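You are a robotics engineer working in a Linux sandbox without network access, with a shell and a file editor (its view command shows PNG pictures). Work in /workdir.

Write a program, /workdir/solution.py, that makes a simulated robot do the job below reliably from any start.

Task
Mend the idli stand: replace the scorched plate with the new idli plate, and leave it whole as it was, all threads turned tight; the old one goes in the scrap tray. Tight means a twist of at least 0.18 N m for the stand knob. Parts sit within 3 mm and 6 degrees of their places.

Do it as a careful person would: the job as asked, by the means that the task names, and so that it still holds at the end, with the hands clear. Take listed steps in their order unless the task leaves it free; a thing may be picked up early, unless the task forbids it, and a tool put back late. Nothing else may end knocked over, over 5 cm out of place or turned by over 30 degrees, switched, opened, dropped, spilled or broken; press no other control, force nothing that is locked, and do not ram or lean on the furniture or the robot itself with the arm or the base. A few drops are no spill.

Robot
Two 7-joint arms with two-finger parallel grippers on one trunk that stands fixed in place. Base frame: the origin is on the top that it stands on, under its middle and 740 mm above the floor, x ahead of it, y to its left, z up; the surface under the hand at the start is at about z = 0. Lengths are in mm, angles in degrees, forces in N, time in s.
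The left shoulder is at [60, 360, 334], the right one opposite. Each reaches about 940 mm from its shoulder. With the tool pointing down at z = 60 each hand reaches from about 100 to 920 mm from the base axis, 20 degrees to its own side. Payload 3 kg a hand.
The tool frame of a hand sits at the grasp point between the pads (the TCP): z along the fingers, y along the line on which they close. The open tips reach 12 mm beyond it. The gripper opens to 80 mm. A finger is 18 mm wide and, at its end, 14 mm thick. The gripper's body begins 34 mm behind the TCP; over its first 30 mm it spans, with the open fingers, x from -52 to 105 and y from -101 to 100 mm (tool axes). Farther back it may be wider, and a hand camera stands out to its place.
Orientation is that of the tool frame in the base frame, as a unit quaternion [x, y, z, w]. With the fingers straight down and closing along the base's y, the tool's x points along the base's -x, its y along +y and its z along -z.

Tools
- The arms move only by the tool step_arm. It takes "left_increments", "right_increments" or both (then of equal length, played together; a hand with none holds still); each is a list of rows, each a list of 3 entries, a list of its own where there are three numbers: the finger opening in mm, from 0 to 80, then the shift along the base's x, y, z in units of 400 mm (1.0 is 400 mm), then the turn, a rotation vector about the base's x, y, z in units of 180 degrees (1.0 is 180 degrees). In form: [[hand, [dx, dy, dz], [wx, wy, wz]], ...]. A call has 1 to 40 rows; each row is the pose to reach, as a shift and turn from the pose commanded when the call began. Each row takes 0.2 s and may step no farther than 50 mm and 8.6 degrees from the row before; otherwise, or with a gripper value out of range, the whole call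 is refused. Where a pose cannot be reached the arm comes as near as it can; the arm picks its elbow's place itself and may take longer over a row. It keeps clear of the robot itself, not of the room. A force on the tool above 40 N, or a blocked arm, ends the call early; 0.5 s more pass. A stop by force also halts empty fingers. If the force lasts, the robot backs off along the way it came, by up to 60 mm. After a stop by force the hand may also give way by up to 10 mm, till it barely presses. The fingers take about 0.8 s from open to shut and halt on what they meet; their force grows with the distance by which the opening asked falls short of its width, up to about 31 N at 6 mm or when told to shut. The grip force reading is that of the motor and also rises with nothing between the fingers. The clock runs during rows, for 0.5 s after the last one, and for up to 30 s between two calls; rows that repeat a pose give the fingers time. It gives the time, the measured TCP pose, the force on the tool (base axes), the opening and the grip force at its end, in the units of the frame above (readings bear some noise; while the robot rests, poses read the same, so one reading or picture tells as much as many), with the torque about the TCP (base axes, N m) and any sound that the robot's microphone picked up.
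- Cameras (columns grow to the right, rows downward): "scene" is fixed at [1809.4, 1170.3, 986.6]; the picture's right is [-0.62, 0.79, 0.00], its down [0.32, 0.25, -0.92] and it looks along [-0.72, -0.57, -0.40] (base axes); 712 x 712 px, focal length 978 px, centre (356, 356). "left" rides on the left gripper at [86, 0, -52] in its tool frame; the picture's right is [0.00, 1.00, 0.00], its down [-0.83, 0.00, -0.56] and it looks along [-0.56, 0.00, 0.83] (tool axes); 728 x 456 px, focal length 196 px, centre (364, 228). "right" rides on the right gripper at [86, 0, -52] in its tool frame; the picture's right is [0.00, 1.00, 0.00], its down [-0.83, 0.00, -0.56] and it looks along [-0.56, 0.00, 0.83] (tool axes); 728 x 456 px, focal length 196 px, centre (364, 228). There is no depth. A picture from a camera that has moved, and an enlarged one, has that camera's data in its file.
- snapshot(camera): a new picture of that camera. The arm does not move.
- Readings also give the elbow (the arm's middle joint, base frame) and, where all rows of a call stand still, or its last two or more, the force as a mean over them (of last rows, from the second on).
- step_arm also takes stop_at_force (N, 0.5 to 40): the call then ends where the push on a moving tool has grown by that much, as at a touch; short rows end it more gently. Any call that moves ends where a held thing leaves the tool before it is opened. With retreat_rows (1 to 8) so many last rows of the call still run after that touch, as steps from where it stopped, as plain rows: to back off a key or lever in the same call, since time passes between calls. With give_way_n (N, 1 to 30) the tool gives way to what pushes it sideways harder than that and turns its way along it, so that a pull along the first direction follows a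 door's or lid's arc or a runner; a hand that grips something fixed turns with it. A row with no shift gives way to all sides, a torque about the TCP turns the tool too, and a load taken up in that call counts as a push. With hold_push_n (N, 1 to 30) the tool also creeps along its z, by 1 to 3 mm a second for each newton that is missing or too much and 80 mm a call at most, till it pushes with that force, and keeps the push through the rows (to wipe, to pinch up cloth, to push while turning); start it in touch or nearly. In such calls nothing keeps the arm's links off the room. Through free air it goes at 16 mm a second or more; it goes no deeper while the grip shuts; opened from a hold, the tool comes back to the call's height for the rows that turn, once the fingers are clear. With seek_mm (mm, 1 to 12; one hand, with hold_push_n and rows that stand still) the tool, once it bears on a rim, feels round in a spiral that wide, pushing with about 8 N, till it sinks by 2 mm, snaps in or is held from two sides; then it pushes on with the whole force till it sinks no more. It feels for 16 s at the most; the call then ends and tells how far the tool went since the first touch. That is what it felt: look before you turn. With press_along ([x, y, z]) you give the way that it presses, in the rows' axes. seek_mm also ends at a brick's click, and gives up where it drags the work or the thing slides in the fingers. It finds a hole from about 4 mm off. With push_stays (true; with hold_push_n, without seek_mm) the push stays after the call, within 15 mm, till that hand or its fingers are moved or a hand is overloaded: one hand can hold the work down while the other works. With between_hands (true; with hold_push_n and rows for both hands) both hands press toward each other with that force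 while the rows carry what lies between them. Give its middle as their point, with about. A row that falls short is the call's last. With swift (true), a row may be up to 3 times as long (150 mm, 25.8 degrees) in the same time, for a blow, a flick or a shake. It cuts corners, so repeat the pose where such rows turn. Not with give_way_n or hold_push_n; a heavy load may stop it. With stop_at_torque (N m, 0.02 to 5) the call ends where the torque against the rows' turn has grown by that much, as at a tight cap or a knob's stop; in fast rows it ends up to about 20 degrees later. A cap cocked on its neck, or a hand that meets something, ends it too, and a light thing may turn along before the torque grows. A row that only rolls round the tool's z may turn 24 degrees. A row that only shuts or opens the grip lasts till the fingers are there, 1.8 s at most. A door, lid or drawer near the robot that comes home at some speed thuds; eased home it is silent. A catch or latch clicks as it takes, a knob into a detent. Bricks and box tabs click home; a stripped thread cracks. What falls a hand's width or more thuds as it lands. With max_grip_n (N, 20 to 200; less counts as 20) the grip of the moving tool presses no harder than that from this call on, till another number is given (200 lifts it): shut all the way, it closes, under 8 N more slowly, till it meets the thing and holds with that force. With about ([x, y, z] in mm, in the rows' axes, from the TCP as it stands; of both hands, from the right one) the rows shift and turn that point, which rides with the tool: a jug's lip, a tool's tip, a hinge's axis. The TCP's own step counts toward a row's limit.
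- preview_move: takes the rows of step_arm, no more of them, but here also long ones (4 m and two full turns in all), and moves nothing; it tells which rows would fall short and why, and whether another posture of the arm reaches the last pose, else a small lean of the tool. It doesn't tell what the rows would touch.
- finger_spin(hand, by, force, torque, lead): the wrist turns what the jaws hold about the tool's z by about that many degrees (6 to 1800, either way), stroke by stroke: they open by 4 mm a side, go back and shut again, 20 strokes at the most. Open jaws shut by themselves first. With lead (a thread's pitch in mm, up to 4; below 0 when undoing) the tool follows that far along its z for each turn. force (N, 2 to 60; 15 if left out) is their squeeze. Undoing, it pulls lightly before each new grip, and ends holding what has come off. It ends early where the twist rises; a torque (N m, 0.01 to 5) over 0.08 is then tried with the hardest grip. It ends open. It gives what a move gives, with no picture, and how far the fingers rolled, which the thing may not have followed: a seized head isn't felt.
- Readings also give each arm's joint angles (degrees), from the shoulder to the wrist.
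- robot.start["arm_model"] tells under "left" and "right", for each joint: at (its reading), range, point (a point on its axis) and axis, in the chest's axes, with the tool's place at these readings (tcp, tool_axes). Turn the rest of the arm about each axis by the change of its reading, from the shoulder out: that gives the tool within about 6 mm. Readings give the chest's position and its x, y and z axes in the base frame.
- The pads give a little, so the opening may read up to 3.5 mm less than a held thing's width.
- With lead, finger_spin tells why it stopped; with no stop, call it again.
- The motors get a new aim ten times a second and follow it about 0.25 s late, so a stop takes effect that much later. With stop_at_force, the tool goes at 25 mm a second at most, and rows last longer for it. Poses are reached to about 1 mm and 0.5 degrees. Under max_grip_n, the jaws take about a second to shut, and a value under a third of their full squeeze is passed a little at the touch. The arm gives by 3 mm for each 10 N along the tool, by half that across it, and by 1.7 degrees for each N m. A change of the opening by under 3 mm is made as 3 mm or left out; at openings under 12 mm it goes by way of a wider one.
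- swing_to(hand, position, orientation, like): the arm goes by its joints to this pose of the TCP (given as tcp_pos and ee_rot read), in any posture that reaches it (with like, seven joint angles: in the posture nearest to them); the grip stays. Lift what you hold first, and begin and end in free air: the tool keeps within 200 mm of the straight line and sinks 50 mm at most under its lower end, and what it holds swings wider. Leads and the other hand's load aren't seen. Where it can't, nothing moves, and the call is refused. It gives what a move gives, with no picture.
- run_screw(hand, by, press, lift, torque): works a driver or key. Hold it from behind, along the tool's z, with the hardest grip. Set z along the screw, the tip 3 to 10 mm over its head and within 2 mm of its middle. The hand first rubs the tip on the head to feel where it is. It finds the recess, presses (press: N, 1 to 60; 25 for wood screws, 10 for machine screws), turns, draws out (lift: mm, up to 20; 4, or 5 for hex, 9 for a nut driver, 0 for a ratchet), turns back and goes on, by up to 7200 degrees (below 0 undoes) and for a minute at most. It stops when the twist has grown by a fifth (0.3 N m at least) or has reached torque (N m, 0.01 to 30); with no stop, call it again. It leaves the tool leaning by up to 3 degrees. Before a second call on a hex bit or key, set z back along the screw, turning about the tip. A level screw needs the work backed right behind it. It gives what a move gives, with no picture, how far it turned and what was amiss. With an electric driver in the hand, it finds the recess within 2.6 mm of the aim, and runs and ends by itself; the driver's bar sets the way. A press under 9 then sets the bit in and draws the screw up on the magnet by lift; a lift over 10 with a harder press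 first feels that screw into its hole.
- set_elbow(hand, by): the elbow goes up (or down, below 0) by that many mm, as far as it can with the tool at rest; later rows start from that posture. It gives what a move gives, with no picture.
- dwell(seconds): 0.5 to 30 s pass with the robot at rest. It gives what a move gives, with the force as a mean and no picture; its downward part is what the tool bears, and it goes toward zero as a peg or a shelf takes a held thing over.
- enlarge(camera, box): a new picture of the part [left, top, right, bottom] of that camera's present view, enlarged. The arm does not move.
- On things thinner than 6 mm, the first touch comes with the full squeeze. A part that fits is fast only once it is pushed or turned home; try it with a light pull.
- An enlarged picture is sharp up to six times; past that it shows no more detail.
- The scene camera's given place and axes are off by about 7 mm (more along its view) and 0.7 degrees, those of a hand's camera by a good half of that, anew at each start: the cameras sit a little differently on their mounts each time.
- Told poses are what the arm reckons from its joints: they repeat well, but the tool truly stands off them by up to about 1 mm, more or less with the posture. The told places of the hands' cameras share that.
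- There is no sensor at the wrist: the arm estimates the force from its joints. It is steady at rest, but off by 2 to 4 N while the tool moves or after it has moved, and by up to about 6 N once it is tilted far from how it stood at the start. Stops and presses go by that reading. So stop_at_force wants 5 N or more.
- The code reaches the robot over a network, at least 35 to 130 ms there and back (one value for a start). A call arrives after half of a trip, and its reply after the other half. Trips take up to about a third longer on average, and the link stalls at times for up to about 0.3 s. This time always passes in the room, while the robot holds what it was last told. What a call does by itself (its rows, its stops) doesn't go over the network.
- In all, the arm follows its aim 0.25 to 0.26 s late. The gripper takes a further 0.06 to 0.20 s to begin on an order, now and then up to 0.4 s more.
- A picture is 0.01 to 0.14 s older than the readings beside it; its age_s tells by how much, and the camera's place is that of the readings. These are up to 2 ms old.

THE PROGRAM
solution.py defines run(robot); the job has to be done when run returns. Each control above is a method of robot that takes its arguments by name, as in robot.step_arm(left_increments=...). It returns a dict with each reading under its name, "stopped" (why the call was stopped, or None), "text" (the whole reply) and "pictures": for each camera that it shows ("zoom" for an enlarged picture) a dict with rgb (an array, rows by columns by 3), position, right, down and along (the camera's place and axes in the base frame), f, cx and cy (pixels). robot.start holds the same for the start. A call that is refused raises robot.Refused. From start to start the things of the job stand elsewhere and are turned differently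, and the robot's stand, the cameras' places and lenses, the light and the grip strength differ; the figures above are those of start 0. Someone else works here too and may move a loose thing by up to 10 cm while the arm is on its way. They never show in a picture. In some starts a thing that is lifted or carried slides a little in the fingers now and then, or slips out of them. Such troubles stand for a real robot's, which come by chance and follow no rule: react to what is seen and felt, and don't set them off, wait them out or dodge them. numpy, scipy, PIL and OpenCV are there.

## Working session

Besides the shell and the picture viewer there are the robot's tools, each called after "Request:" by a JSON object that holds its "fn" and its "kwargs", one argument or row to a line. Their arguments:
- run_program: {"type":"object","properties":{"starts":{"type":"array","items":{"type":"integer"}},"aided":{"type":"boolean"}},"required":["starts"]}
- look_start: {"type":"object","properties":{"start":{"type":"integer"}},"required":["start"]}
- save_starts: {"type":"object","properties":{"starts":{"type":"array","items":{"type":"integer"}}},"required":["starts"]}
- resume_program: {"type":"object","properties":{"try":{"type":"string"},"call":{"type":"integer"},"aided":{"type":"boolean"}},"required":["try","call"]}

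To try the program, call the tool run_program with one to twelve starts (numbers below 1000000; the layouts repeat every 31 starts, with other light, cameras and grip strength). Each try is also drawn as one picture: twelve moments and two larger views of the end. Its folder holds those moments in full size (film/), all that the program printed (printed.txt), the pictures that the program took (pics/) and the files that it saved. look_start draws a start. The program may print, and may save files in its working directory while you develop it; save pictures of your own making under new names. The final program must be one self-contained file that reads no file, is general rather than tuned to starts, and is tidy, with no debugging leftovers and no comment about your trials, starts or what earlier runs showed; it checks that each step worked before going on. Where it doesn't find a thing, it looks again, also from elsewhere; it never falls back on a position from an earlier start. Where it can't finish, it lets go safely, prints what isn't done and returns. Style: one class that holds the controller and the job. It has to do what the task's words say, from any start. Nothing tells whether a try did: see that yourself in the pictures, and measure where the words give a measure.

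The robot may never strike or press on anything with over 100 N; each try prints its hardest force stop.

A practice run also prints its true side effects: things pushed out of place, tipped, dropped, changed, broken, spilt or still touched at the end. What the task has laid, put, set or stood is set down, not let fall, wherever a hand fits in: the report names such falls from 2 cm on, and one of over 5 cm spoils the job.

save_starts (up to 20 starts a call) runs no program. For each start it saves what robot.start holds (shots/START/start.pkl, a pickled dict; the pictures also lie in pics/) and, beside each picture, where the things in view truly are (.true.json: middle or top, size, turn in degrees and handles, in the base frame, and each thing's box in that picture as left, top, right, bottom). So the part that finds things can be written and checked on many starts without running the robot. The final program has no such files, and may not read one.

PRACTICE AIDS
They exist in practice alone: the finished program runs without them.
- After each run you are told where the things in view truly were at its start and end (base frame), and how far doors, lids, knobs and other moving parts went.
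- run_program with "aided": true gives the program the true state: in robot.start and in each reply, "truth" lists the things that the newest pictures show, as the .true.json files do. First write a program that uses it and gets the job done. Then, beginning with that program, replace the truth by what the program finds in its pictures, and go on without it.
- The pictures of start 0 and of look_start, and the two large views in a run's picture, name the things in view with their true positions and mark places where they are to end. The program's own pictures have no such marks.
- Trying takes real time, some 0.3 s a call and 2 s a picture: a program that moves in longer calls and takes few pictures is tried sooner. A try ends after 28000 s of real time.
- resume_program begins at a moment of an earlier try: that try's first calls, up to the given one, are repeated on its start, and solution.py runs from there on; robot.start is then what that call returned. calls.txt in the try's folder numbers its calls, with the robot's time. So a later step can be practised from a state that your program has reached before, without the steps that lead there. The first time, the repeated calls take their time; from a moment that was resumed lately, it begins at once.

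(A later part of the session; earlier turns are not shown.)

```bash
cd /workdir && sed -n 720,1080p src.py
```

```text
    def shows_bore(self, view, knob):
        """Whether the end of the knob that is up has a hole in it: a dark spot, with brighter ground all round."""
        flat = self.flatten(view, pose(knob[:3, 3] + (0, 0, KNOB_HEIGHT)), 10, 1)[0].mean(2)
        ground = np.min([np.roll(flat, shift, (0, 1)) for shift in polar(5, np.arange(0, 360, 45)).round().astype(int)], 0)
        return (ground - flat)[5:-5, 5:-5].max() > 0.25

    @staticmethod
    def chroma(image):
        return image[..., [0, 2]] - image[..., 1:2]

    def is_table(self, view, flat, redder=0.13):
        off = self.chroma(flat) - self.table_colour[view['hand']]
        return (off[..., 0] > -0.13) & (off[..., 0] < redder) & (abs(off[..., 1]) < 0.28)

    def find_tray(self, view, guess, reach):
        """The pose of the tray as a red patch that spans a square of its size, with the table round it; or None."""
        flat, ticks = self.flatten(view, at_height(guess, TRAY_TOP - 4), reach + TRAY_SIZE, 3)
        red = np.uint8(self.chroma(flat)[..., 0] - self.table_colour[view['hand']][0] > 0.35)
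        red = cv2.morphologyEx(red, cv2.MORPH_OPEN, np.ones((3, 3)))
        best, best_share = None, 0.55
        for contour in cv2.findContours(red, cv2.RETR_EXTERNAL, cv2.CHAIN_APPROX_SIMPLE)[0]:
            middle, sides, angle = cv2.minAreaRect(contour)
            corners = cv2.boxPoints((middle, np.add(sides, 12).tolist(), angle))
            share = self.is_table(view, self.sample(flat, np.linspace(corners, np.roll(corners, 1, 0))), 0.25).mean()
            if share > best_share and np.all(abs(3 * np.array(sides) - TRAY_SIZE) < 20):
                best, best_share = pose((*guess[:2, 3] + ticks[0] + 3 * np.array(middle), TRAY_FLOOR)), share
        return best

    def is_scorched(self, view, plate):
        """Steel is much greyer than the table; a scorched plate is at least as warm in colour."""
        flat = self.flatten(view, plate @ pose((0, 0, FACE_TOP)), 50, 2)[0]
        return np.nanmedian((self.chroma(flat) - self.table_colour[view['hand']]) @ [1, -1]) > -0.09

    # ------------------------------------------------------------------ getting to know the table

    @staticmethod
    def seat(level):
        return FIRST_SEAT + SPACING * level

    def overviews(self):
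        """Wide views of the table from one place after another; the first two cover all of it."""
        for x, y, yaw in ((400, 125, 0), (330, 480, 45), (500, 0, 0), (300, 60, -30)):
            for hand, side in SIDE.items():
                self.take_turn(hand)
                if self.swing(hand, tool_pose((x, side * y, HIGH), side * yaw, UPRIGHT_CAMERA)):
                    view = self.look()
                    if hand not in self.table_colour:
                        self.learn_table_colour(view)
                    yield view

    def learn_table_colour(self, view):
        colours = self.chroma(self.flatten(view, MIDDLE, 400, 5)[0][:, 45:115]).reshape(-1, 2)
        colours = colours[np.isfinite(colours).all(1)]
        counts, red, blue = np.histogram2d(*colours.T, bins=(np.arange(-1, 1.5, 0.05), np.arange(-2, 1, 0.1)))
        i, j = np.unravel_index(cv2.blur(counts, (3, 3)).argmax(), counts.shape)
        self.table_colour[view['hand']] = np.median(colours[(abs(colours - (red[i], blue[j])) < (0.15, 0.3)).all(1)], 0)

    def go_over(self, point, hands=SIDE, yaw=None, z=HIGH):
        """Bring a camera as nearly over a point as an arm comfortably can, if asked at about that yaw."""
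        ticks = np.arange(-240, 241, 60)
        dx, dy, yaws = (a.ravel() for a in np.meshgrid(ticks, ticks, np.arange(-180, 180, 30)))
        goals = tool_pose(np.c_[point[0] + dx, point[1] + dy, np.full(len(dx), z)], yaws, UPRIGHT_CAMERA)
        goals[:, :2, 3] += polar(42, yaws)
        options = []
        for hand in hands:
            joints, margin = self.postures(hand, goals, [0])
            cost = np.hypot(dx, dy) + 10 * (45 - margin[:, 0]) + abs(joints[:, 0, 4]) - 30 * (hand == self.hand)
            cost += 0 if yaw is None else 3 * abs(wrap(yaws - yaw))
            options += [(cost[i], hand, goals[i], joints[i, 0]) for i in np.argsort(cost)[:4]]
        for _, hand, goal, joints in sorted(options, key=lambda option: option[0]):
            self.take_turn(hand)
            if self.swing(hand, at_height(goal, HIGH), joints):
                if z < HIGH:
                    self.lift(z)
                return self.call('dwell', seconds=0.5)
        raise RuntimeError('no arm gets a view of %s' % np.round(point[:2]))

    def search(self, what, suspects, confirm, views=()):
        """Go over each place on the table that a wide view suggests till `confirm` finds the thing there."""
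        def on_table(guess):
            return guess[0, 3] < FARTHEST - PLATE_RADIUS and (self.tall_distance is None or self.from_tall(guess[:, 3]) > 0)

        seen = []
        for batch in itertools.chain([views], ([view] for view in self.overviews())):
            hints = sorted((hint for view in batch for hint in suspects(view)), key=lambda hint: -hint[0])
            for guess in [guess for _, guess in hints if on_table(guess)][:4]:
                if sum(apart(guess, other) < 30 for other in seen) < 2:
                    seen.append(guess)
                    found = confirm(guess)
                    if found is not None:
                        return found
        raise RuntimeError('the %s is nowhere to be seen' % what)

    def search_stand(self, views=()):
        def suspects(view):
            if not self.stack:
                return self.match(view, MIDDLE, SURVEYED, FOOT, 3, 2.5)
            return self.match(view, at_height(MIDDLE, self.seat(len(self.stack) - 1)), SURVEYED, FLAT, 2, 2.5)

        def confirm(guess):
            self.go_over(guess[:2, 3])
            return self.see_stand(guess, 40)

        return self.search(STAND, suspects, confirm, views)

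    def search_plate(self, views=()):
        """The pose of a plate on the table that is none of those already known."""
        def unknown(T):
            known = [other for name, other in self.lying.items() if name != KNOB]
            return all(apart(T, other) > 70 for other in known + [self.stand])

        def suspects(view):
            return [hint for hint in self.match(view, at_height(MIDDLE, 3), SURVEYED + 50, FLAT, 6, 2.5) if unknown(hint[1])]

        def confirm(guess):
            outward = (guess - self.stand)[:2, 3] / apart(guess, self.stand)
            self.go_over(guess[:2, 3] + outward * max(0, 190 - apart(guess, self.stand)))
            plate = self.find_loose_plate(self.look(apply(guess, (0, 0, FACE_TOP)), 125), guess, 30)
            return plate if plate is not None and unknown(plate) and plate[2, 3] < 60 else None

        return self.search('plate', suspects, confirm, views)

    def search_knob(self):
        """Note where the knob is: on the rod, on the top plate, or on the table; begin over the stand."""
        def confirm(guess):
            self.go_over(guess[:2, 3])
            return self.find_knob(self.look(guess[:3, 3], 70), guess, 30)

        view = self.look((*self.stand[:2, 3], ROD_TOP), 110)
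        if self.find_knob(view, at_height(self.stand, KNOB_SEAT + THREAD_LENGTH), 3) is not None:
            self.screwed = self.screwed or 0
        else:
            knob = self.find_knob(view, at_height(self.stand, self.top[2, 3] + 6), 65)
            self.screwed = None
            self.lying[KNOB] = self.search(KNOB, self.grey_spots, confirm) if knob is None else knob

    def search_tray(self, views=()):
        def suspects(view):
            tray = self.find_tray(view, MIDDLE, 500)
            return [] if tray is None else [(1, tray)]

        return self.search('scrap tray', suspects, lambda tray: tray, views)

    def see_tray(self):
        """Note where the tray is; return whether it showed from where the hand is."""
        tray = self.find_tray(self.look(), self.tray, 120)
        self.tray = self.search_tray() if tray is None else tray
        return tray is not None

    def see_stand(self, guess, reach):
        """Look at the stand from where the hand is and note its place; return how many plates are on it, or None."""
        expected = len(self.stack)
        view = self.look((*guess[:2, 3], self.seat(expected - 1) + FACE_TOP), PLATE_RADIUS + 15 + reach)
        possible = [count for count in (expected, expected - 1, expected + 1) if 0 <= count <= LEVELS]
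        for count in possible:
            if count == 0:
                top = self.find_foot(view, pose((*guess[:2, 3], 0)), reach)
            else:
                top = self.find_plate(view, pose((*guess[:2, 3], self.seat(count - 1))), reach)
                if top is None or tilt_of(top) > 5 or top[2, 3] < FIRST_SEAT - 8:
                    continue
                count = int(round((top[2, 3] - FIRST_SEAT) / SPACING)) + 1
                if self.hand not in self.calibrated and abs(count - expected) < 2:
                    count = expected
            if top is not None and count in possible:
                if count and count == self.count:
                    self.yaws = [yaw + wrap(yaw_of(top) - yaw_of(self.top), 120) for yaw in self.yaws]
                elif 0 < count < (self.count or 0) and apart(top, self.stand) > 8:
                    self.yaws = []
                self.count, self.top, self.stand = count, top, pose((*apply(top, (0, 0, FACE_TOP))[:2], 0))
                self.top_scorched = count > 0 and self.is_scorched(view, top)
                return count
        return None

    def calibrate(self, hand):
        """Find how the camera truly sits on its hand, from views of the top plate from several sides."""
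        bearing = heading_of(self.stand[:2, 3] - self.shoulder(hand))
        told, seen = [], []
        for yaw, aside, z in ((0, 0, HIGH), (-75, 70, 300), (75, -70, 300), (-150, 0, 300), (40, 90, HIGH), (-40, -90, 300)):
            yaw = bearing + SIDE[hand] * yaw
            self.go_over(self.stand[:2, 3] + polar(aside, yaw + 90), [hand], yaw, z)
            view = self.look(apply(self.top, (0, 0, FACE_TOP)), PLATE_RADIUS + 25)
            plate = self.find_plate(view, pose((*self.top[:2, 3], self.seat(LEVELS - 1))), 20)
            if plate is not None:
                told.append(view['told'])
                seen.append(np.linalg.inv(view['camera']) @ plate @ pose((0, 0, FACE_TOP)))
            if len(told) == 4:
                break
        if len(told) < 3:
            raise RuntimeError('the %s camera does not see the stand well' % hand)

        def miss(v):
            plates = np.array(told) @ nudge(v) @ np.array(seen)
            places, tilts = plates[:, :3, 3], np.degrees(plates[:, :2, 2])
            return np.r_[(places - places.mean(0)).ravel() / 0.2, (tilts - tilts.mean(0)).ravel() / 0.25,
                         (places[:, 2].mean() - self.seat(LEVELS - 1) - FACE_TOP) / 0.3, tilts.mean(0) / 0.3,
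                         v / (4, 4, 8, 0.4, 0.4, 0.4)]

        self.camera_error[hand] = nudge(least_squares(miss, np.zeros(6), loss='soft_l1').x)
        self.calibrated.add(hand)
        self.top = told[-1] @ self.camera_error[hand] @ seen[-1] @ pose((0, 0, -FACE_TOP))
        self.stand = pose((*self.top[:2, 3], 0))

    @staticmethod
    def without_hand(view):
        """A wide view with the open fingers and the gripper's body blanked out."""
        rows, columns = np.indices(view['image'].shape[:2])
        aside, below = abs(columns - view['centre'][0]) / view['f'], (rows - view['centre'][1]) / view['f']
        hidden = (below > 0.8) | ((below > 0.24) & (aside > 0.31) & (aside < 0.45 + below))
        return dict(view, image=np.where(hidden[..., None], np.float32('nan'), view['image']))

    def draw_map(self, views):
        """Mark the bare table; whatever is bright and neither a part of the job nor the robot counts as tall."""
        free = bright = False
        columns = [(self.stand[:2, 3], PLATE_RADIUS + 15, ROD_TOP), (self.tray[:2, 3], 0.75 * TRAY_SIZE, TRAY_TOP)]
        columns += [(T[:2, 3], PLATE_RADIUS + 15, HUB_TOP + 20) for T in self.lying.values()]
        columns += [((0, 0), 110, 330)] + [(self.shoulder(hand), 150, 330) for hand in SIDE]
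        for view in views:
            flat, ticks = self.flatten(self.without_hand(view), pose(), MAP_HALF, CELL)
            cells, eye = np.dstack(np.meshgrid(ticks, ticks)), view['camera'][:3, 3]
            table = self.is_table(view, flat)
            known = np.zeros_like(table)
            for middle, radius, top in columns:
                for z in np.linspace(0, top, 8):
                    known |= np.linalg.norm(cells + (eye[:2] - cells) * z / eye[2] - middle, axis=2) < radius
            free |= table
            bright |= ~table & ~known & (flat[..., 1] > np.median(flat[table][:, 1]) - 0.35)
        self.free = cv2.morphologyEx(np.uint8(free), cv2.MORPH_CLOSE, np.ones((3, 3)))
        tall = cv2.morphologyEx(np.uint8(bright) & ~self.free, cv2.MORPH_OPEN, np.ones((3, 3)))
        self.tall_distance = CELL * cv2.distanceTransform(1 - tall, cv2.DIST_L2, 5)

    def survey(self):
        views = list(itertools.islice(self.overviews(), 4))
        self.search_stand(views)
        for hand in sorted(SIDE, key=lambda hand: hand != self.hand):
            self.calibrate(hand)
        self.home = self.top
        self.lying[NEW] = self.search_plate(views)
        self.tray = self.search_tray(views)
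        self.draw_map(views)

    def free_spots(self, radius, near, z):
        """Points at a height over bare places for a thing of that radius: the handiest ones, and a spread of the rest.

        Those come first that leave room for the plates that are still on the stand.
        """
        def plates_beside(spot):
            return len(spread(wide[np.linalg.norm(wide - spot, axis=1) > radius + PLATE_RADIUS + 10], 2 * PLATE_RADIUS + 10))

        ticks = np.arange(-MAP_HALF, MAP_HALF + 1, CELL)
        cells = np.dstack(np.meshgrid(ticks, ticks))[::2, ::2].reshape(-1, 2)
        room = np.minimum(CELL * cv2.distanceTransform(self.free, cv2.DIST_L2, 5)[::2, ::2].ravel(), self.room(cells))
        room[(cells[:, 0] < 120) | (abs(cells - MIDDLE[:2, 3]).max(1) > SURVEYED)] = 0
        cost = np.linalg.norm(cells - near[:2, 3], axis=1) + 3 * np.maximum(280 - self.from_robot(cells), 0)
        cost += 60 * np.maximum(radius + 20 - room, 0)
        fits, wide = room > radius + 5, cells[room > PLATE_RADIUS + 10]
        spots = spread(cells[fits][np.argsort(cost[fits])], 34)
        if not spots:
            raise RuntimeError('the table has no room left')
        spots.sort(key=lambda spot: -min(plates_beside(spot), len(self.stack) - 1))
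        spots = np.c_[spots, np.full(len(spots), z)]
        return spots[:12], spots[12::len(spots) // 30 + 1]

    def overlap(self, plate):
        """How far a plate on the table has to come out to be clear of the stand."""
        return max(0, 2 * PLATE_RADIUS + 8 - apart(plate, self.stand))

    def check_spot(self, spot, radius):
        view = self.look((*spot[:2, 3], 0), radius + 25)
        flat, ticks = self.flatten(view, at_height(pose(spot[:3, 3]), 0), radius + 8, 3)
        other = ~self.is_table(view, flat, 0.25) & np.isfinite(flat[..., 0]) & (np.hypot(ticks, ticks[:, None]) < radius + 8)
        if cv2.erode(np.uint8(other), np.ones((5, 5))).any():
            self.blocked.append(spot)
            raise RuntimeError('something lies where it meant to set down')

    def check_stand(self):
        before = self.stand
        count = self.see_stand(self.stand, 12)
        if count is None:
            count = self.see_stand(self.stand, 120)
        if count != len(self.stack) or apart(self.stand, before) > 25:
            raise RuntimeError('the stand is not as it was left')

    def see_knob_height(self, highest=ROD_TOP + 5):
        """The height of the knob's underside on or over the rod: where its dark neck ends against the steel."""
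        view = self.look((*self.stand[:2, 3], ROD_TOP), 32)
        bearing = heading_of((view['camera'] - self.stand)[:2, 3])
        ring = self.stand[:2, 3] + polar(NECK_RADIUS, bearing + np.arange(-60, 61, 10))
        heights = np.arange(highest, KNOB_SEAT - 8, -0.25)
        points = np.array([[(*spot, z) for spot in ring] for z in heights])
        bright = np.nan_to_num(np.median(self.sample(view['image'], self.project(view, points)).mean(2), 1), nan=9)
        return heights[6 + (bright[6:] - bright[:-6] > 0.45).argmax()]

    # ------------------------------------------------------------------ handling plates

    def hub_grip(self, plate, like, depth):
        """The tool pose, turned like another, with the pads' middle that deep under the top of the hub."""
        lean = np.cross((0, 0, 1), plate[:3, 2]) * (tilt_of(plate) > 1.5)
        rotation = Rotation.from_rotvec(lean).as_matrix() @ like[..., :3, :3]
        return pose(apply(plate, (0, 0, HUB_TOP - depth)) - rotation @ (0, 0, PAD_MIDDLE), rotation)

    def see_lying(self, name, reach):
        """Look for a thing on the table where it was last seen, and note its pose."""
        guess = self.lying.pop(name)
        self.missing = name
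        if name == KNOB:
            found = self.find_knob(self.look(guess[:3, 3], reach + 40), guess, reach)
        else:
            found = self.find_loose_plate(self.look(apply(guess, (0, 0, FACE_TOP)), reach + 90), guess, reach)
        if found is None or apart(found, guess) > reach + 10:
            raise RuntimeError('the %s is not where it was' % name)
        self.lying[name], self.missing = found, None
        return found

    def check_lying(self, name, reach):
        """As see_lying, for a thing that should still lie as it did."""
        before, found = self.lying[name], self.see_lying(name, reach)
        if apart(found, before) > 25 or found[:3, 2] @ before[:3, 2] < 0.8:
            raise RuntimeError('the %s has been moved' % name)
        return found

    def close_on(self, name, width):
        self.lying.pop(name, None)
        self.missing = name
        self.set_fingers(HUB_SHUT if width is HUB_WIDTH else 0)
        if not self.holds(width):
            raise RuntimeError('the fingers missed the %s' % name)

    def push(self, goal, step, touch, slack=4):
        """Go to a pose against light drag, as on the rod; fail where something bars the way."""
        for _ in range(4):
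            before = self.tcp(self.hand)
            if not self.move(goal, step, touch=touch):
                return
            if np.linalg.norm(self.tcp(self.hand)[:3, 3] - goal[:3, 3]) < slack:
                return
            if np.linalg.norm(self.tcp(self.hand)[:3, 3] - before[:3, 3]) < 3:
                break
        raise RuntimeError('something is in the way of the %s hand' % self.hand)

    def see_held(self, held):
        """The pose in the tool frame of the plate in the hand, given where it should be."""
        self.check_held(HUB_WIDTH, 'plate')
        tcp = self.tcp(self.hand)
        plate = self.find_plate(self.look(apply(tcp @ held, (0, 0, FACE_TOP)), PLATE_RADIUS + 15), tcp @ held, 10,
                                ((0, 0), (-4, 0), (0, 8), (0, -8), (-8, 0), (0, 16), (0, -16)))
        return held if plate is None else np.linalg.inv(tcp) @ plate

    def grip_top(self, like):
        """Grip the hub of the top plate, as deep as the rod allows."""
        grip = self.hub_grip(self.top, like, GRIP_DEPTH)
        grip[2, 3] = max(grip[2, 3], LOWEST_ON_ROD)
        self.move(at_height(grip, HOVER))
        self.move(at_height(grip, grip[2, 3] + 22), 20)
        self.settle(at_height(grip, grip[2, 3] + 22))
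        self.push(grip, 5, 6, 2)
        self.set_fingers(HUB_SHUT)
        if not self.holds(HUB_WIDTH):
            raise RuntimeError('the fingers missed the hub')
        self.refuge = self.tcp(self.hand)
```

```bash
cd /workdir && sed -n 1080,1400p src.py
```

```text
        self.refuge = self.tcp(self.hand)

    def fetch_from_stand(self, grip):
        """Draw the top plate off the rod; return its pose in the tool frame."""
        self.grip_top(grip)
        self.missing = self.stack.pop()
        self.push(at_height(self.refuge, HOVER), 8, 12)
        self.call('dwell', seconds=0.5)
        return np.linalg.inv(self.refuge) @ self.top

    def fetch_from_table(self, name, grip, depth):
        """Take up a plate that lies on the table; return its pose in the tool frame."""
        self.cross(grip, 45)
        self.check_lying(name, 110)
        near = self.hub_grip(self.lying[name], grip, depth)
        self.move(at_height(near, near[2, 3] + 60))
        self.call('dwell', seconds=0.5)
        plate = self.check_lying(name, 20)
        grip = self.hub_grip(plate, grip, depth)
        self.settle(at_height(grip, grip[2, 3] + 25))
        self.push(grip, 8, 6, 2)
        self.close_on(name, HUB_WIDTH)
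        self.refuge = self.tcp(self.hand)
        held = np.linalg.inv(self.refuge) @ plate
        outward = (plate - self.stand)[:3, 3] * (1, 1, 0) / apart(plate, self.stand)
        if self.overlap(plate) and self.stack:
            self.refuge = pose(outward * self.overlap(plate) + (0, 0, 1)) @ self.refuge
            self.push(self.refuge, 8, 10)
        self.push(at_height(self.refuge, self.refuge[2, 3] + 15), 5, 12)
        self.refuge = self.level_pose(self.refuge @ held, 0) @ np.linalg.inv(held)
        self.move(at_height(self.refuge, HOVER), 30)
        self.call('dwell', seconds=0.5)
        return held

    @staticmethod
    def level_pose(T, z):
        return pose((*T[:2, 3], z), turn('z', yaw_of(T)))

    def lower(self, goal):
        """Go straight down till the hand or its load bears on something; return whether that is at the goal."""
        height = self.tcp(self.hand)[2, 3]
        for z, step, touch in ((min(goal[2, 3] + 15, height), 10, 10), (goal[2, 3] - 4, 5, 5)):
            for _ in range(8):
                touched = self.move(at_height(goal, z), step, touch=touch)
                before, height = height, self.tcp(self.hand)[2, 3]
                if not touched or height < goal[2, 3] + 2 or before - height < 1.2:
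                    break
        return height < goal[2, 3] + 15

    def set_down(self, goal):
        if not self.lower(goal):
            raise RuntimeError('something is under what the %s hand is setting down' % self.hand)
        self.release()

    def release(self):
        self.leave_tight_knob()
        self.set_fingers(80)
        self.refuge = None
        self.rise(max(HOVER, self.tcp(self.hand)[2, 3]))
        self.call('dwell', seconds=0.5)

    def lay_plate(self, name, held, drop, floor):
        """Carry the held plate to the drop pose, and lay it on the table or in the tray."""
        def laid(held):
            return pose((*drop[:2, 3], floor), turn('z', yaw_of(drop @ held))) @ np.linalg.inv(held)

        self.refuge = drop
        held = self.see_held(held)
        self.cross(laid(held))
        held = self.see_held(held)
        self.set_down(laid(held))
        self.lying[name] = laid(held) @ held
        self.see_lying(name, 25)

    def choose_place(self, source, scrap, leans):
        """Plan the way from a point to the scrap tray or a bare spot; return grip, drop and the floor's height."""
        def set_out(*places):
            turns = np.arange(-120, 121, 30)
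            return self.set_out([transfers(source, goals, turns, [lean]) for lean in leans for goals in places], PLATE_LOAD)

        height = HUB_TOP - GRIP_DEPTH + PAD_MIDDLE
        route = scrap and set_out([(*self.tray[:2, 3], TRAY_FLOOR + height)])
        if route and (not self.see_tray() or apart(self.tray, route[1]) > 30):
            route = set_out([(*self.tray[:2, 3], TRAY_FLOOR + height)])
        if route:
            grip, drop = route
            drop[:2, 3] = self.tray[:2, 3]
            return grip, drop, TRAY_FLOOR
        goal = at_height(self.tray if scrap else self.stand, FIRST_SEAT + height)
        places = self.free_spots(PLATE_RADIUS, goal, height)
        if apart(pose(source), goal) > 30:
            places = *(self.stopovers(spots, goal[:3, 3], LEAN, PLATE_LOAD) for spots in places), *places
        route = set_out(*filter(len, places))
        if route is None:
            raise RuntimeError('no arm has a clear way to a bare spot')
        self.check_spot(route[1], PLATE_RADIUS)
        return *route, 0

    def unstack(self):
        """Move the top plate to a bare spot or, if it is the scorched one, to the scrap tray."""
        level = len(self.stack) - 1
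        scrap = self.stack[-1] == SCORCHED or level == 0 and SCORCHED not in self.lying
        grip, drop, floor = self.choose_place((*self.stand[:2, 3], self.seat(level) + HUB_TOP), scrap, [LEAN])
        self.cross(grip, 45)
        self.check_stand()
        if self.top_scorched:
            self.stack[-1], self.wanted[level] = SCORCHED, NEW
        if self.top_scorched == scrap:
            self.yaws.append(yaw_of(self.top) - STAGGER * level)
            self.lay_plate(self.stack[-1], self.fetch_from_stand(grip), drop, floor)
        elif scrap:
            raise RuntimeError('no plate looks scorched')

    def shift(self, name):
        """Move a plate on the table to a bare spot or, if it is the scorched one, to the scrap tray."""
        if tilt_of(self.lying[name]) > 90:
            return self.flip(name)
        grip, drop, floor = self.choose_place(apply(self.lying[name], (0, 0, HUB_TOP)), name == SCORCHED, [LEAN, 25, 5])
        self.lay_plate(name, self.fetch_from_table(name, grip, GRIP_DEPTH), drop, floor)

    def flip(self, name):
        """Turn an overturned plate: raise its edge on one finger, pinch it, and let it down on the other finger."""
        def frames(spots, headings):
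            return pose(np.reshape(spots, (-1, 1, 3)) * (1, 1, 0), turn('z', np.ravel(headings))).reshape(-1, 4, 4)

        plate = self.lying[name]
        gaps = frames(plate[:3, 3], yaw_of(plate) + np.add.outer((0, 120, 240), (-10, 0, 10)))
        spots = frames(np.vstack(self.free_spots(PLATE_RADIUS + 15, plate, 0))[::2], np.arange(0, 360, 30))
        pairs = self.with_room(np.array([(gap @ scoop_pose(side), spot @ scoop_pose(-side)) for side in (1, -1) for gap in gaps
                                         for spot in spots if abs(wrap(yaw_of(spot) - yaw_of(gap))) > 30]), name)
        roomy = self.room(2 * plate[:2, 3] - pairs[:, 0, :2, 3], name) > 35  # behind the plate, where it slides to
        route = self.set_out([pairs[roomy], pairs[~roomy]], HANGING_LOAD, heights=[HIGH])
        if route is None:
            raise RuntimeError('no arm has room to turn the %s over' % name)
        side = np.sign(route[0][2, 1])
        gap, spot = route[0] @ np.linalg.inv(scoop_pose(side)), route[1] @ np.linalg.inv(scoop_pose(-side))
        self.check_spot(spot, PLATE_RADIUS)
        self.move(at_height(route[0], HIGH), arc=True)
        for z, reach in ((HIGH, 110), (HOVER, 20)):
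            self.move(gap @ scoop_pose(side, z=z))
            self.call('dwell', seconds=0.5)
            gap[:2, 3] = self.check_lying(name, reach)[:2, 3]
        self.settle(gap @ scoop_pose(side, z=70))
        self.push(gap @ scoop_pose(side), 5, 6, 2)
        self.missing = name
        del self.lying[name]
        self.move(gap @ scoop_pose(side, 53), 5)
        for tilt, bank, deeper in ((16, 59, 2), (28, 68, 6), (42, 60, 9), (55, 40, 12), (57, 22, 12)):
            edge = polar(2 * PLATE_RADIUS, tilt) - (PLATE_RADIUS + 3, 0)
            self.move(gap @ scoop_pose(side, *edge - polar(40, -bank), bank) @ pose((0, 0, deeper)), 8)
        self.set_fingers(24)
        self.move(self.tcp(self.hand) @ pose((0, 0, 6)), 4)
        self.close_on(name, EDGE_WIDTH)
        self.refuge = spot @ scoop_pose(-side, 41, 79)
        self.move(pose(gap[:3, :3] @ (45, 0, 10)) @ self.tcp(self.hand), 12)
        self.lift(HIGH, step=20)
        self.move(at_height(self.refuge, HIGH), 25, arc=True)
        self.lift(125, step=25)
        self.move(self.refuge, 5, touch=5)
        self.set_fingers(80)
        self.move(spot @ scoop_pose(-side, 51), 5)
        self.move(spot @ scoop_pose(-side, 85), 4)
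        self.release()
        self.lying[name] = spot
        self.see_lying(name, 90)

    def wanted_yaw(self, level):
        """The yaw that keeps the stack's stagger, by the median of what the plates had."""
        return self.yaws[-1] + np.median(wrap(np.array(self.yaws) - self.yaws[-1], 120)) + self.lag + STAGGER * level

    def restack(self):
        """Thread the next plate onto the rod."""
        level = len(self.stack)
        name = self.wanted[level]
        twist = wrap(self.wanted_yaw(level) - yaw_of(self.lying[name]), 120)
        turns = [angle for angle in (twist - 120, twist, twist + 120) if abs(angle) < 165]
        goal = *self.stand[:2, 3], self.seat(level) + HUB_TOP + 3
        route = self.set_out([transfers(apply(self.lying[name], (0, 0, HUB_TOP)), [goal], turns, [LEAN])], PLATE_LOAD)
        if route is None:
            return self.shift(name)
        grip, drop = route
        self.check_stand()
        held = self.fetch_from_table(name, grip, GRIP_DEPTH if level else GRIP_DEPTH - 2)

        def seated(held):
            plate = self.level_pose(drop @ held, self.seat(level))
            plate = plate @ pose(rotation=turn('z', wrap(self.wanted_yaw(level) - yaw_of(plate), 120)))
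            plate[:2, 3] = self.stand[:2, 3]
            return plate @ np.linalg.inv(held)

        held = self.see_held(held)
        self.cross(seated(held))
        held = self.see_held(held)
        goal = seated(held)
        self.thread(goal, ROD_TOP - self.seat(level) - HUB_BOTTOM)
        if tilt_of(np.linalg.inv(held) @ self.see_held(held)) > 4:
            raise RuntimeError('the rod has met the plate beside its bore')
        self.refuge = at_height(self.tcp(self.hand), max(goal[2, 3], LOWEST_ON_ROD + 4))
        self.set_down(self.refuge)
        self.stack.append(name)
        try:
            self.check_stand()
        except RuntimeError:
            self.stack.pop()
            raise
        self.missing = None

    def thread(self, goal, rise, wiggle=0):
        """Get the held thing's bore over the rod's tip, which it meets that far above the goal."""
        for over in SIDESTEPS @ at_height(goal, goal[2, 3] + rise + 4):
            self.move(over, 10)
            self.settle(over)
            self.move(at_height(over, over[2, 3] - 13), 3, touch=6)
            for angle in (-wiggle, wiggle, 0):
                if self.tcp(self.hand)[2, 3] < over[2, 3] - 9:
                    return
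                if angle:
                    self.roll(angle, 6, hold_push_n=12)
            self.lift(over[2, 3], step=5)
        raise RuntimeError('the bore does not find the rod')

    def top_error(self):
        """How far the top plate has to be turned to keep the stagger."""
        return wrap(self.wanted_yaw(len(self.stack) - 1) - yaw_of(self.top), 120)

    def top_gap(self):
        return self.top[2, 3] - self.seat(len(self.stack) - 1)

    def align_top(self):
        """Raise the top plate a little on the rod, turn it into place and seat it."""
        level = len(self.stack) - 1
        hub = *self.stand[:2, 3], self.seat(level) + HUB_TOP
        route = self.set_out([transfers(hub, [hub], [self.top_error()], [LEAN])], heights=[HOVER])
        if route is None:
            raise RuntimeError('no arm has a clear way to the top plate')
        self.check_stand()
        self.grip_top(route[0])
        self.count = None
        goal = self.stand @ pose(rotation=turn('z', self.top_error())) @ np.linalg.inv(self.stand) @ self.refuge
        self.push(at_height(self.refuge, goal[2, 3] + 5), 5, 10)
        self.move(at_height(goal, goal[2, 3] + 5), 3)
        self.set_down(at_height(goal, max(goal[2, 3] - self.top_gap(), LOWEST_ON_ROD + 4)))
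        self.check_stand()

    # ------------------------------------------------------------------ handling the knob

    def knob_seat(self):
        """Where the TCP is when it grips the knob that is screwed down."""
        return np.array([*self.stand[:2, 3], KNOB_SEAT + KNOB_GRIP])

    def knob_grip(self, like):
        """The tool pose, turned like another, that grips the knob on the rod."""
        rise = THREAD_LENGTH * np.clip(1 - self.screwed / THREAD_ANGLE, 0, 1)
        return pose(self.knob_seat() + (0, 0, rise), like[:3, :3])

    def reach_round_knob(self, grip):
        self.set_fingers(48)
        self.settle(at_height(grip, grip[2, 3] + 28))
        self.push(grip, 8, 6, 2)

    def hold_knob(self):
        self.set_fingers(0)
        if not self.holds(KNOB_WIDTH):
            raise RuntimeError('the fingers missed the knob')

    def leave_tight_knob(self):
        """After a hard twist the knob may cling to a pad: if it is held, draw the barely opened fingers up off it."""
        if self.opening[self.hand] == 0 and self.holds(KNOB_WIDTH) and (self.screwed or 0) > THREAD_ANGLE - 180:
            self.set_fingers(2 * KNOB_RADIUS + 7)
            self.lift(KNOB_SEAT + KNOB_HEIGHT + 20, step=5, slack=30)

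    def strokes(self, way):
        """Grip the knob again and again, ready to turn it that way; yield how far the wrist can go each time."""
        knob = self.knob_seat()
        for roll in ROLLS:
            route = self.set_out([transfers(knob, [knob], [0], [0])], roll=roll, heights=[HOVER])
            if route:
                break
        else:
            return self.make_room()
        self.check_stand()
        place = self.stand
        self.reach_round_knob(self.knob_grip(route[0]))
        while True:
            grip = self.knob_grip(route[0] @ pose(rotation=turn('z', -way * roll)))
            strayed = apart(place, self.stand) > 3
            grip[:2, 3] = (self.stand if strayed else place)[:2, 3]
            self.leave_tight_knob()
            self.set_fingers(48)
            if self.tcp(self.hand)[2, 3] > grip[2, 3] + 5:
                self.lift(grip[2, 3], step=12)
            back = wrap(yaw_of(self.tcp(self.hand)) - yaw_of(grip))
            if abs(self.roll(back, 22) - back) > 8:
                raise RuntimeError('the %s hand has no room to roll back' % self.hand)
            self.move(grip)
            self.hold_knob()
            if strayed and self.screwed > BEARING_ANGLE:
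                self.carry_stand(place)
            yield 2 * roll

    def carry_stand(self, place, angle=0):
        """Lift the stand a little by its knob, turn it by an angle, and set it down at a place nearby."""
        goal = pose((*place[:2, 3], 0), turn('z', angle)) @ np.linalg.inv(self.stand) @ self.tcp(self.hand)
        self.lift(goal[2, 3] + 5, step=3)
        self.move(at_height(goal, goal[2, 3] + 5), 3)
        self.move(goal, 3)
        self.stand = pose((*place[:2, 3], 0))
        self.check_stand()

    def turn_to(self, top):
        """How far the stand has to be turned for its top plate to lie like that."""
        return wrap(yaw_of(top) - yaw_of(self.top), 120)

    def move_stand(self, place, angle=0):
        """Go to the stand and carry it to a place nearby; the hand leans if it has no room upright."""
        knob = self.knob_seat()
        choices = [transfers(knob, [(*place[:2, 3], knob[2])], [angle], [lean]) for lean in (0, LEAN)]
        route = self.set_out(choices, heights=[HOVER])
        if route is None:
            raise RuntimeError('no arm has room to move the stand')
        self.cross(route[0])
```

```bash
cd /workdir && sed -n 1400,1700p src.py
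```

```text
        self.cross(route[0])
        self.check_stand()
        self.reach_round_knob(self.knob_grip(route[0]))
        self.hold_knob()
        self.check_stand()
        self.carry_stand(place, angle)
        self.release()

    def make_room(self):
        """Move the stand a little away from the robot, and no nearer to another thing, so that the knob can be turned."""
        if self.screwed < BEARING_ANGLE or apart(self.stand, self.home) > 35:
            raise RuntimeError('no arm has room to turn the knob')
        spots = self.stand[:2, 3] + polar(45, np.arange(0, 360, 15))
        clear = self.room(spots, STAND) >= min(self.room(self.stand[:2, 3], STAND), PLATE_RADIUS)
        self.move_stand(pose((*spots[(clear * self.from_robot(spots)).argmax()], 0)))

    def put_back(self):
        """Undo what the work has shifted and turned the stand by."""
        self.put_backs += 1
        self.move_stand(self.home, self.turn_to(self.home))

    def twist(self, angle, push, steps=1):
        """Turn the knob while pressing on it; return how far the stand turned along, and the torque's mean reading."""
        before, turned, torques = self.top, 0, []
        for _ in range(steps):
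            turned += self.roll(angle / steps, 15, hold_push_n=push)
            torques.append(self.readings[self.hand + '_moment'][2])
        self.screwed += turned
        self.check_stand()
        slip = abs(self.turn_to(before))
        self.screwed -= np.sign(angle) * slip
        if abs(turned - angle) > 6:
            raise RuntimeError('the %s hand has no room to turn the knob' % self.hand)
        return slip, np.mean(torques)

    def loosen(self):
        """Turn the knob off its thread: in short steps at first, pressing harder if the stand turns along."""
        extra = 0
        for stroke in self.strokes(-1):
            tight = self.screwed > THREAD_ANGLE - 30
            for angle in [15, 15, stroke - 30] if tight else [stroke]:
                if self.twist(-angle, PUSH * (1.5 if tight else 0.7) + extra)[0] > 5:
                    extra += 3.5
                if extra > PUSH * (0.5 if tight else 1):
                    raise RuntimeError('the stand turns along with the knob')
            if self.screwed < -60:
                held_back = self.overlap(self.lying[NEW]) > 30 and self.turn_to(self.home) > -CREEP / 2
                self.lag = CREEP if held_back else 0  # a plate wedged under the stack keeps it from following
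                return self.release()

    def tighten(self):
        """Screw the knob down till the twist is ample; press harder if the stand turns along before that."""
        push, running = PUSH, []
        for stroke in self.strokes(1):
            quick = np.clip(THREAD_ANGLE - 20 - self.screwed, 0, stroke) // NIP * NIP
            for angle in filter(None, [quick] + [NIP] * int((stroke - quick) // NIP)):
                slip, torque = self.twist(angle, min(push, 2 * PUSH), 3 if angle == NIP else 1)
                if self.screwed < THREAD_ANGLE:
                    running.append(torque)
                twist, turned_along = torque - np.median(running or 0), slip > 2 and angle == NIP
                if twist > (TIGHT if turned_along else 1.5 * TIGHT) and angle == NIP and self.knob_is_down():
                    self.twist_reached = twist
                    return self.release()
                push += 4 * turned_along
                if slip > 15 or push > 3 * PUSH or self.screwed > 1.3 * THREAD_ANGLE:
                    raise RuntimeError('the knob does not come tight')

    def knob_is_down(self):
        return self.see_knob_height() < KNOB_SEAT + 3

    def lay_knob(self, drop):
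        self.refuge = drop
        self.cross(drop)
        self.set_down(drop)
        self.lying[KNOB], self.knob_hemmed_in = pose((*drop[:2, 3], 0)), False
        self.see_lying(KNOB, 40)

    def take_knob_off(self):
        """Lift the unscrewed knob off the rod, and stand it on the table."""
        knob = self.knob_seat()
        spots = self.free_spots(KNOB_ROOM, self.stand, KNOB_GRIP)
        route = self.set_out([transfers(knob, some, np.arange(-60, 61, 30), [0]) for some in spots], KNOB_LOAD)
        if route is None:
            raise RuntimeError('no arm has a clear way for the knob')
        grip, drop = route
        self.check_spot(drop, 30)
        self.cross(grip, 45)
        self.check_stand()
        grip = self.knob_grip(grip)
        self.refuge, self.missing = grip, KNOB
        self.reach_round_knob(grip)
        self.close_on(KNOB, KNOB_WIDTH)
        self.lift(grip[2, 3] + 6, step=3)
        self.call('dwell', seconds=0.5)
        self.check_stand()
        if self.top_gap() > 3:
            self.screwed, self.missing = 150, None
            return self.set_down(grip)
        self.lift(HOVER, step=8)
        self.screwed = None
        self.lay_knob(drop)

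    def fetch_knob(self, grip):
        """Take up the knob from where it lies loose."""
        self.cross(grip, 45)
        grip[:2, 3] = self.check_lying(KNOB, 110)[:2, 3]
        self.move(at_height(grip, min(HOVER, grip[2, 3] + 90)))
        self.call('dwell', seconds=0.5)
        grip[:2, 3] = self.check_lying(KNOB, 20)[:2, 3]
        self.set_fingers(52)
        self.settle(at_height(grip, grip[2, 3] + 30))
        if not self.lower(at_height(grip, grip[2, 3] + 4)):
            raise RuntimeError('the fingers do not get round the knob')
        self.close_on(KNOB, KNOB_WIDTH)
        self.refuge = self.tcp(self.hand)
        self.lift(HOVER, step=20)

    def promising(self, pairs, knob):
        """Those pairs of grip and drop that leave the knob where an arm can tip it or, if it stands, put it on."""
        spots, axes = pairs[:, 1, :3, 3], (pairs[:, 1] @ np.linalg.inv(pairs[:, 0]) @ knob)[:, :3, 2]
        if axes[0, 2] > 0.7:
            handy = self.stopovers(np.unique(spots, axis=0), self.knob_seat(), 0, KNOB_LOAD, WIGGLE)
            return pairs[(spots[:, None] == handy).all(2).any(1)]
        ends, index = np.unique(np.c_[spots, heading_of(axes).round(-1)], axis=0, return_inverse=True)
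        ways = [[tool_pose(ends[:, :3], ends[:, 3] + yaw, lean) for lean in TIPPING] for yaw in (0, 180)]
        easy = [[(self.postures(hand, T, [0])[1][:, 0] > 10) & self.has_room(T, KNOB) for T in way]
                for hand in SIDE for way in ways]
        return pairs[np.all(easy, 1).any(0)[index.ravel()]]

    def right_knob(self):
        """Tip a fallen knob a quarter turn toward upright, or move it to a handier place, or clear the way to it."""
        knob = self.lying[KNOB]
        source, tilt, turns = knob[:3, 3] + (0, 0, KNOB_GRIP), tilt_of(knob), np.arange(-90, 91, 45)
        spots, tips, moves = np.vstack(self.free_spots(KNOB_ROOM, MIDDLE, KNOB_GRIP)), [], []
        if tilt > 45 and knob[2, 3] == 0:
            yaws = heading_of(knob[:, 2]) + np.arange(0, 360, 360 if tilt < 135 else 30)
            tips.append([transfers(source, spots, turns, TIPPING[::way], yaws + 90 - 90 * way) for way in (1, -1)])
        for askew in ([0], [-30, -15, 15, 30]):
            yaws = heading_of(knob[:, 2]) + np.add.outer((0, 90, 180, 270), askew).ravel()
            moves.append([transfers(source, spots[::2], turns, [lean], yaws) for lean in range(-30, 46, 15)])
        sheltered = self.stack and knob[2, 3] == 0 and apart(knob, self.stand) < PLATE_RADIUS + 20
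        for kind in [] if sheltered else filter(len, (tips, moves)):
            choices = list(filter(len, (self.with_room(np.concatenate(pairs), KNOB) for pairs in kind)))
            route = self.set_out([self.promising(pairs, knob) for pairs in choices] + choices, KNOB_LOAD)
            if route:
                self.check_spot(route[1], 30)
                self.fetch_knob(route[0])
                return self.lay_knob(route[1])
        if not self.stack or apart(knob, self.stand) > 2.5 * PLATE_RADIUS:
            raise RuntimeError('no arm has a clear way to the knob')
        self.knob_hemmed_in = True
        self.unstack()

    def put_knob_on(self):
        """Set the knob on the tip of the rod."""
        pairs = transfers((*self.lying[KNOB][:2, 3], KNOB_GRIP), [self.knob_seat()], np.arange(-90, 91, 30), [0])
        route = self.set_out([self.with_room(pairs, KNOB)], KNOB_LOAD, WIGGLE)
        if route is None:
            return self.right_knob()
        grip, drop = route
        self.check_stand()
        self.fetch_knob(grip)
        drop[:2, 3] = self.stand[:2, 3]
        self.cross(drop)
        self.move(at_height(drop, ROD_TOP + KNOB_GRIP + 15), 10)
        self.call('dwell', seconds=0.5)
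        self.check_stand()
        self.check_held(KNOB_WIDTH, KNOB)
        drop[:3, 3] = *self.stand[:2, 3], self.tcp(self.hand)[2, 3] - self.see_knob_height(ROD_TOP + 22) + KNOB_SEAT
        self.thread(drop, ROD_TOP - KNOB_SEAT, WIGGLE)
        if self.see_knob_height() > ROD_TOP - 4:
            raise RuntimeError('the knob is not on the rod')
        self.screwed, self.missing = 0, None
        self.release()

    # ------------------------------------------------------------------ the job

    def scrapped(self):
        """Whether the scorched plate lies in the tray, and does not rest on its wall."""
        plate = self.lying.get(SCORCHED)
        if plate is None or apart(plate, self.tray) > 35:
            return False
        return tilt_of(plate) > 90 or apply(plate, RIM_UNDERSIDE)[:, 2].max() < TRAY_TOP - 4

    def is_propped(self, plate):
        """Whether a loose plate rests on another thing; one that is wedged under the stack is best left there."""
        rim = apply(plate, RIM_UNDERSIDE)
        if self.overlap(plate):
            nearest = np.linalg.norm(rim[:, :2] - self.stand[:2, 3], axis=1).argmin()
            return rim[nearest, 2] > self.seat(max(len(self.stack) - 1, 0)) + HUB_BOTTOM
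        return rim[:, 2].max() > TRAY_TOP or apart(plate, self.tray) < 0.75 * TRAY_SIZE

    def astray(self):
        """A sound plate that lies upside down, on another thing or in the scrap tray; or None."""
        return next((name for name, T in self.lying.items()
                     if name not in (KNOB, SCORCHED) and (tilt_of(T) > 90 or self.is_propped(T))), None)

    def nudged(self):
        return apart(self.stand, self.home) > 2.5 or abs(self.turn_to(self.home)) > 4

    def inspect(self):
        """Look the finished work over: the stand, then the scrap tray."""
        self.go_over(self.stand[:2, 3])
        self.check_stand()
        self.go_over(self.tray[:2, 3])
        self.see_tray()
        self.see_lying(SCORCHED, 110)
        self.inspected = self.scrapped()

    def next_step(self):
        """The step that the state of things calls for, as a method and its arguments; None when all is done."""
        if self.tall_distance is None:
            return self.survey,
        if KNOB in self.lying and (self.knob_hemmed_in or tilt_of(self.lying[KNOB]) > 45 or self.lying[KNOB][2, 3] > 0):
            return self.right_knob,
        if self.astray():
            return self.shift, self.astray()
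        if SCORCHED not in self.lying:
            if self.screwed is not None:
                return self.loosen if self.screwed > 0 else self.take_knob_off,
            return self.unstack,
        if not self.scrapped():
            return self.shift, SCORCHED
        if self.screwed is None:
            if self.stack and (abs(self.top_error()) > 3 or self.top_gap() > 4):
                return self.align_top,
            return self.restack if len(self.stack) < LEVELS else self.put_knob_on,
        if not self.twist_reached:
            return self.tighten,
        if self.nudged() and self.put_backs < 2:
            return self.put_back,
        return None if self.inspected else (self.inspect,)

    def let_go(self):
        """Set down what the hand holds where that is safe, and draw the hand back."""
        shut = self.opening[self.hand]
        if self.refuge is not None and shut <= HUB_SHUT and self.holds((shut + 0.7, 40)):
            if apart(self.tcp(self.hand), self.refuge) > 10:
                try:
                    self.cross(self.refuge, 15)
                finally:  # if the hand does not get there, the next try goes down from where it is
                    self.refuge = at_height(self.tcp(self.hand), self.refuge[2, 3])
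            self.lower(self.refuge)
        self.release()

    def recover(self):
        """Free the hand, then find the stand again, and the thing that went missing."""
        self.let_go()
        if self.tall_distance is None:
            return
        self.go_over(self.stand[:2, 3])
        if self.see_stand(self.stand, 120) is None:
            self.search_stand()
        if self.missing == KNOB:
            self.search_knob()
        elif self.missing and self.count == len(self.stack) + 1:
            self.stack.append(self.missing)
        elif self.missing:
            self.lying[self.missing] = self.search_plate()
        self.missing = None

    def attempt(self, step, *arguments):
        """Carry out a step; return whether it went well."""
        try:
            step(*arguments)
        except (RuntimeError, self.robot.Refused) as trouble:
            print('%s: %s' % (step.__name__.replace('_', ' '), trouble))
            return False
        return True

    def report(self):
        faults = {'the scorched plate is not in the scrap tray': not self.scrapped(),
                  'the new plate is not on the stand': NEW not in self.stack,
                  'the stand lacks plates': len(self.stack) < LEVELS,
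                  'the knob has not been screwed on tight': not self.twist_reached,
                  'the work has not been looked over': not self.inspected}
        if any(faults.values()):
            print('Not done: %s.' % '; '.join(fault for fault, present in faults.items() if present))
        else:
            print('Done: the stand is mended, its knob tightened with about %.2f N m.' % self.twist_reached)

    def mend(self):
        troubles, step = 0, self.next_step()
        for _ in range(MOST_STEPS):
            if step is None or troubles > MOST_TROUBLES:
                break
            if self.attempt(*step):
                step = self.next_step()
            else:
                troubles, step = troubles + 1, (self.recover,)
        if step is not None and not self.attempt(self.let_go):
            self.attempt(self.release)
        for hand in SIDE:
            self.attempt(self.park, hand)
        self.report()


def run(robot):
    IdliStandMender(robot).mend()
```

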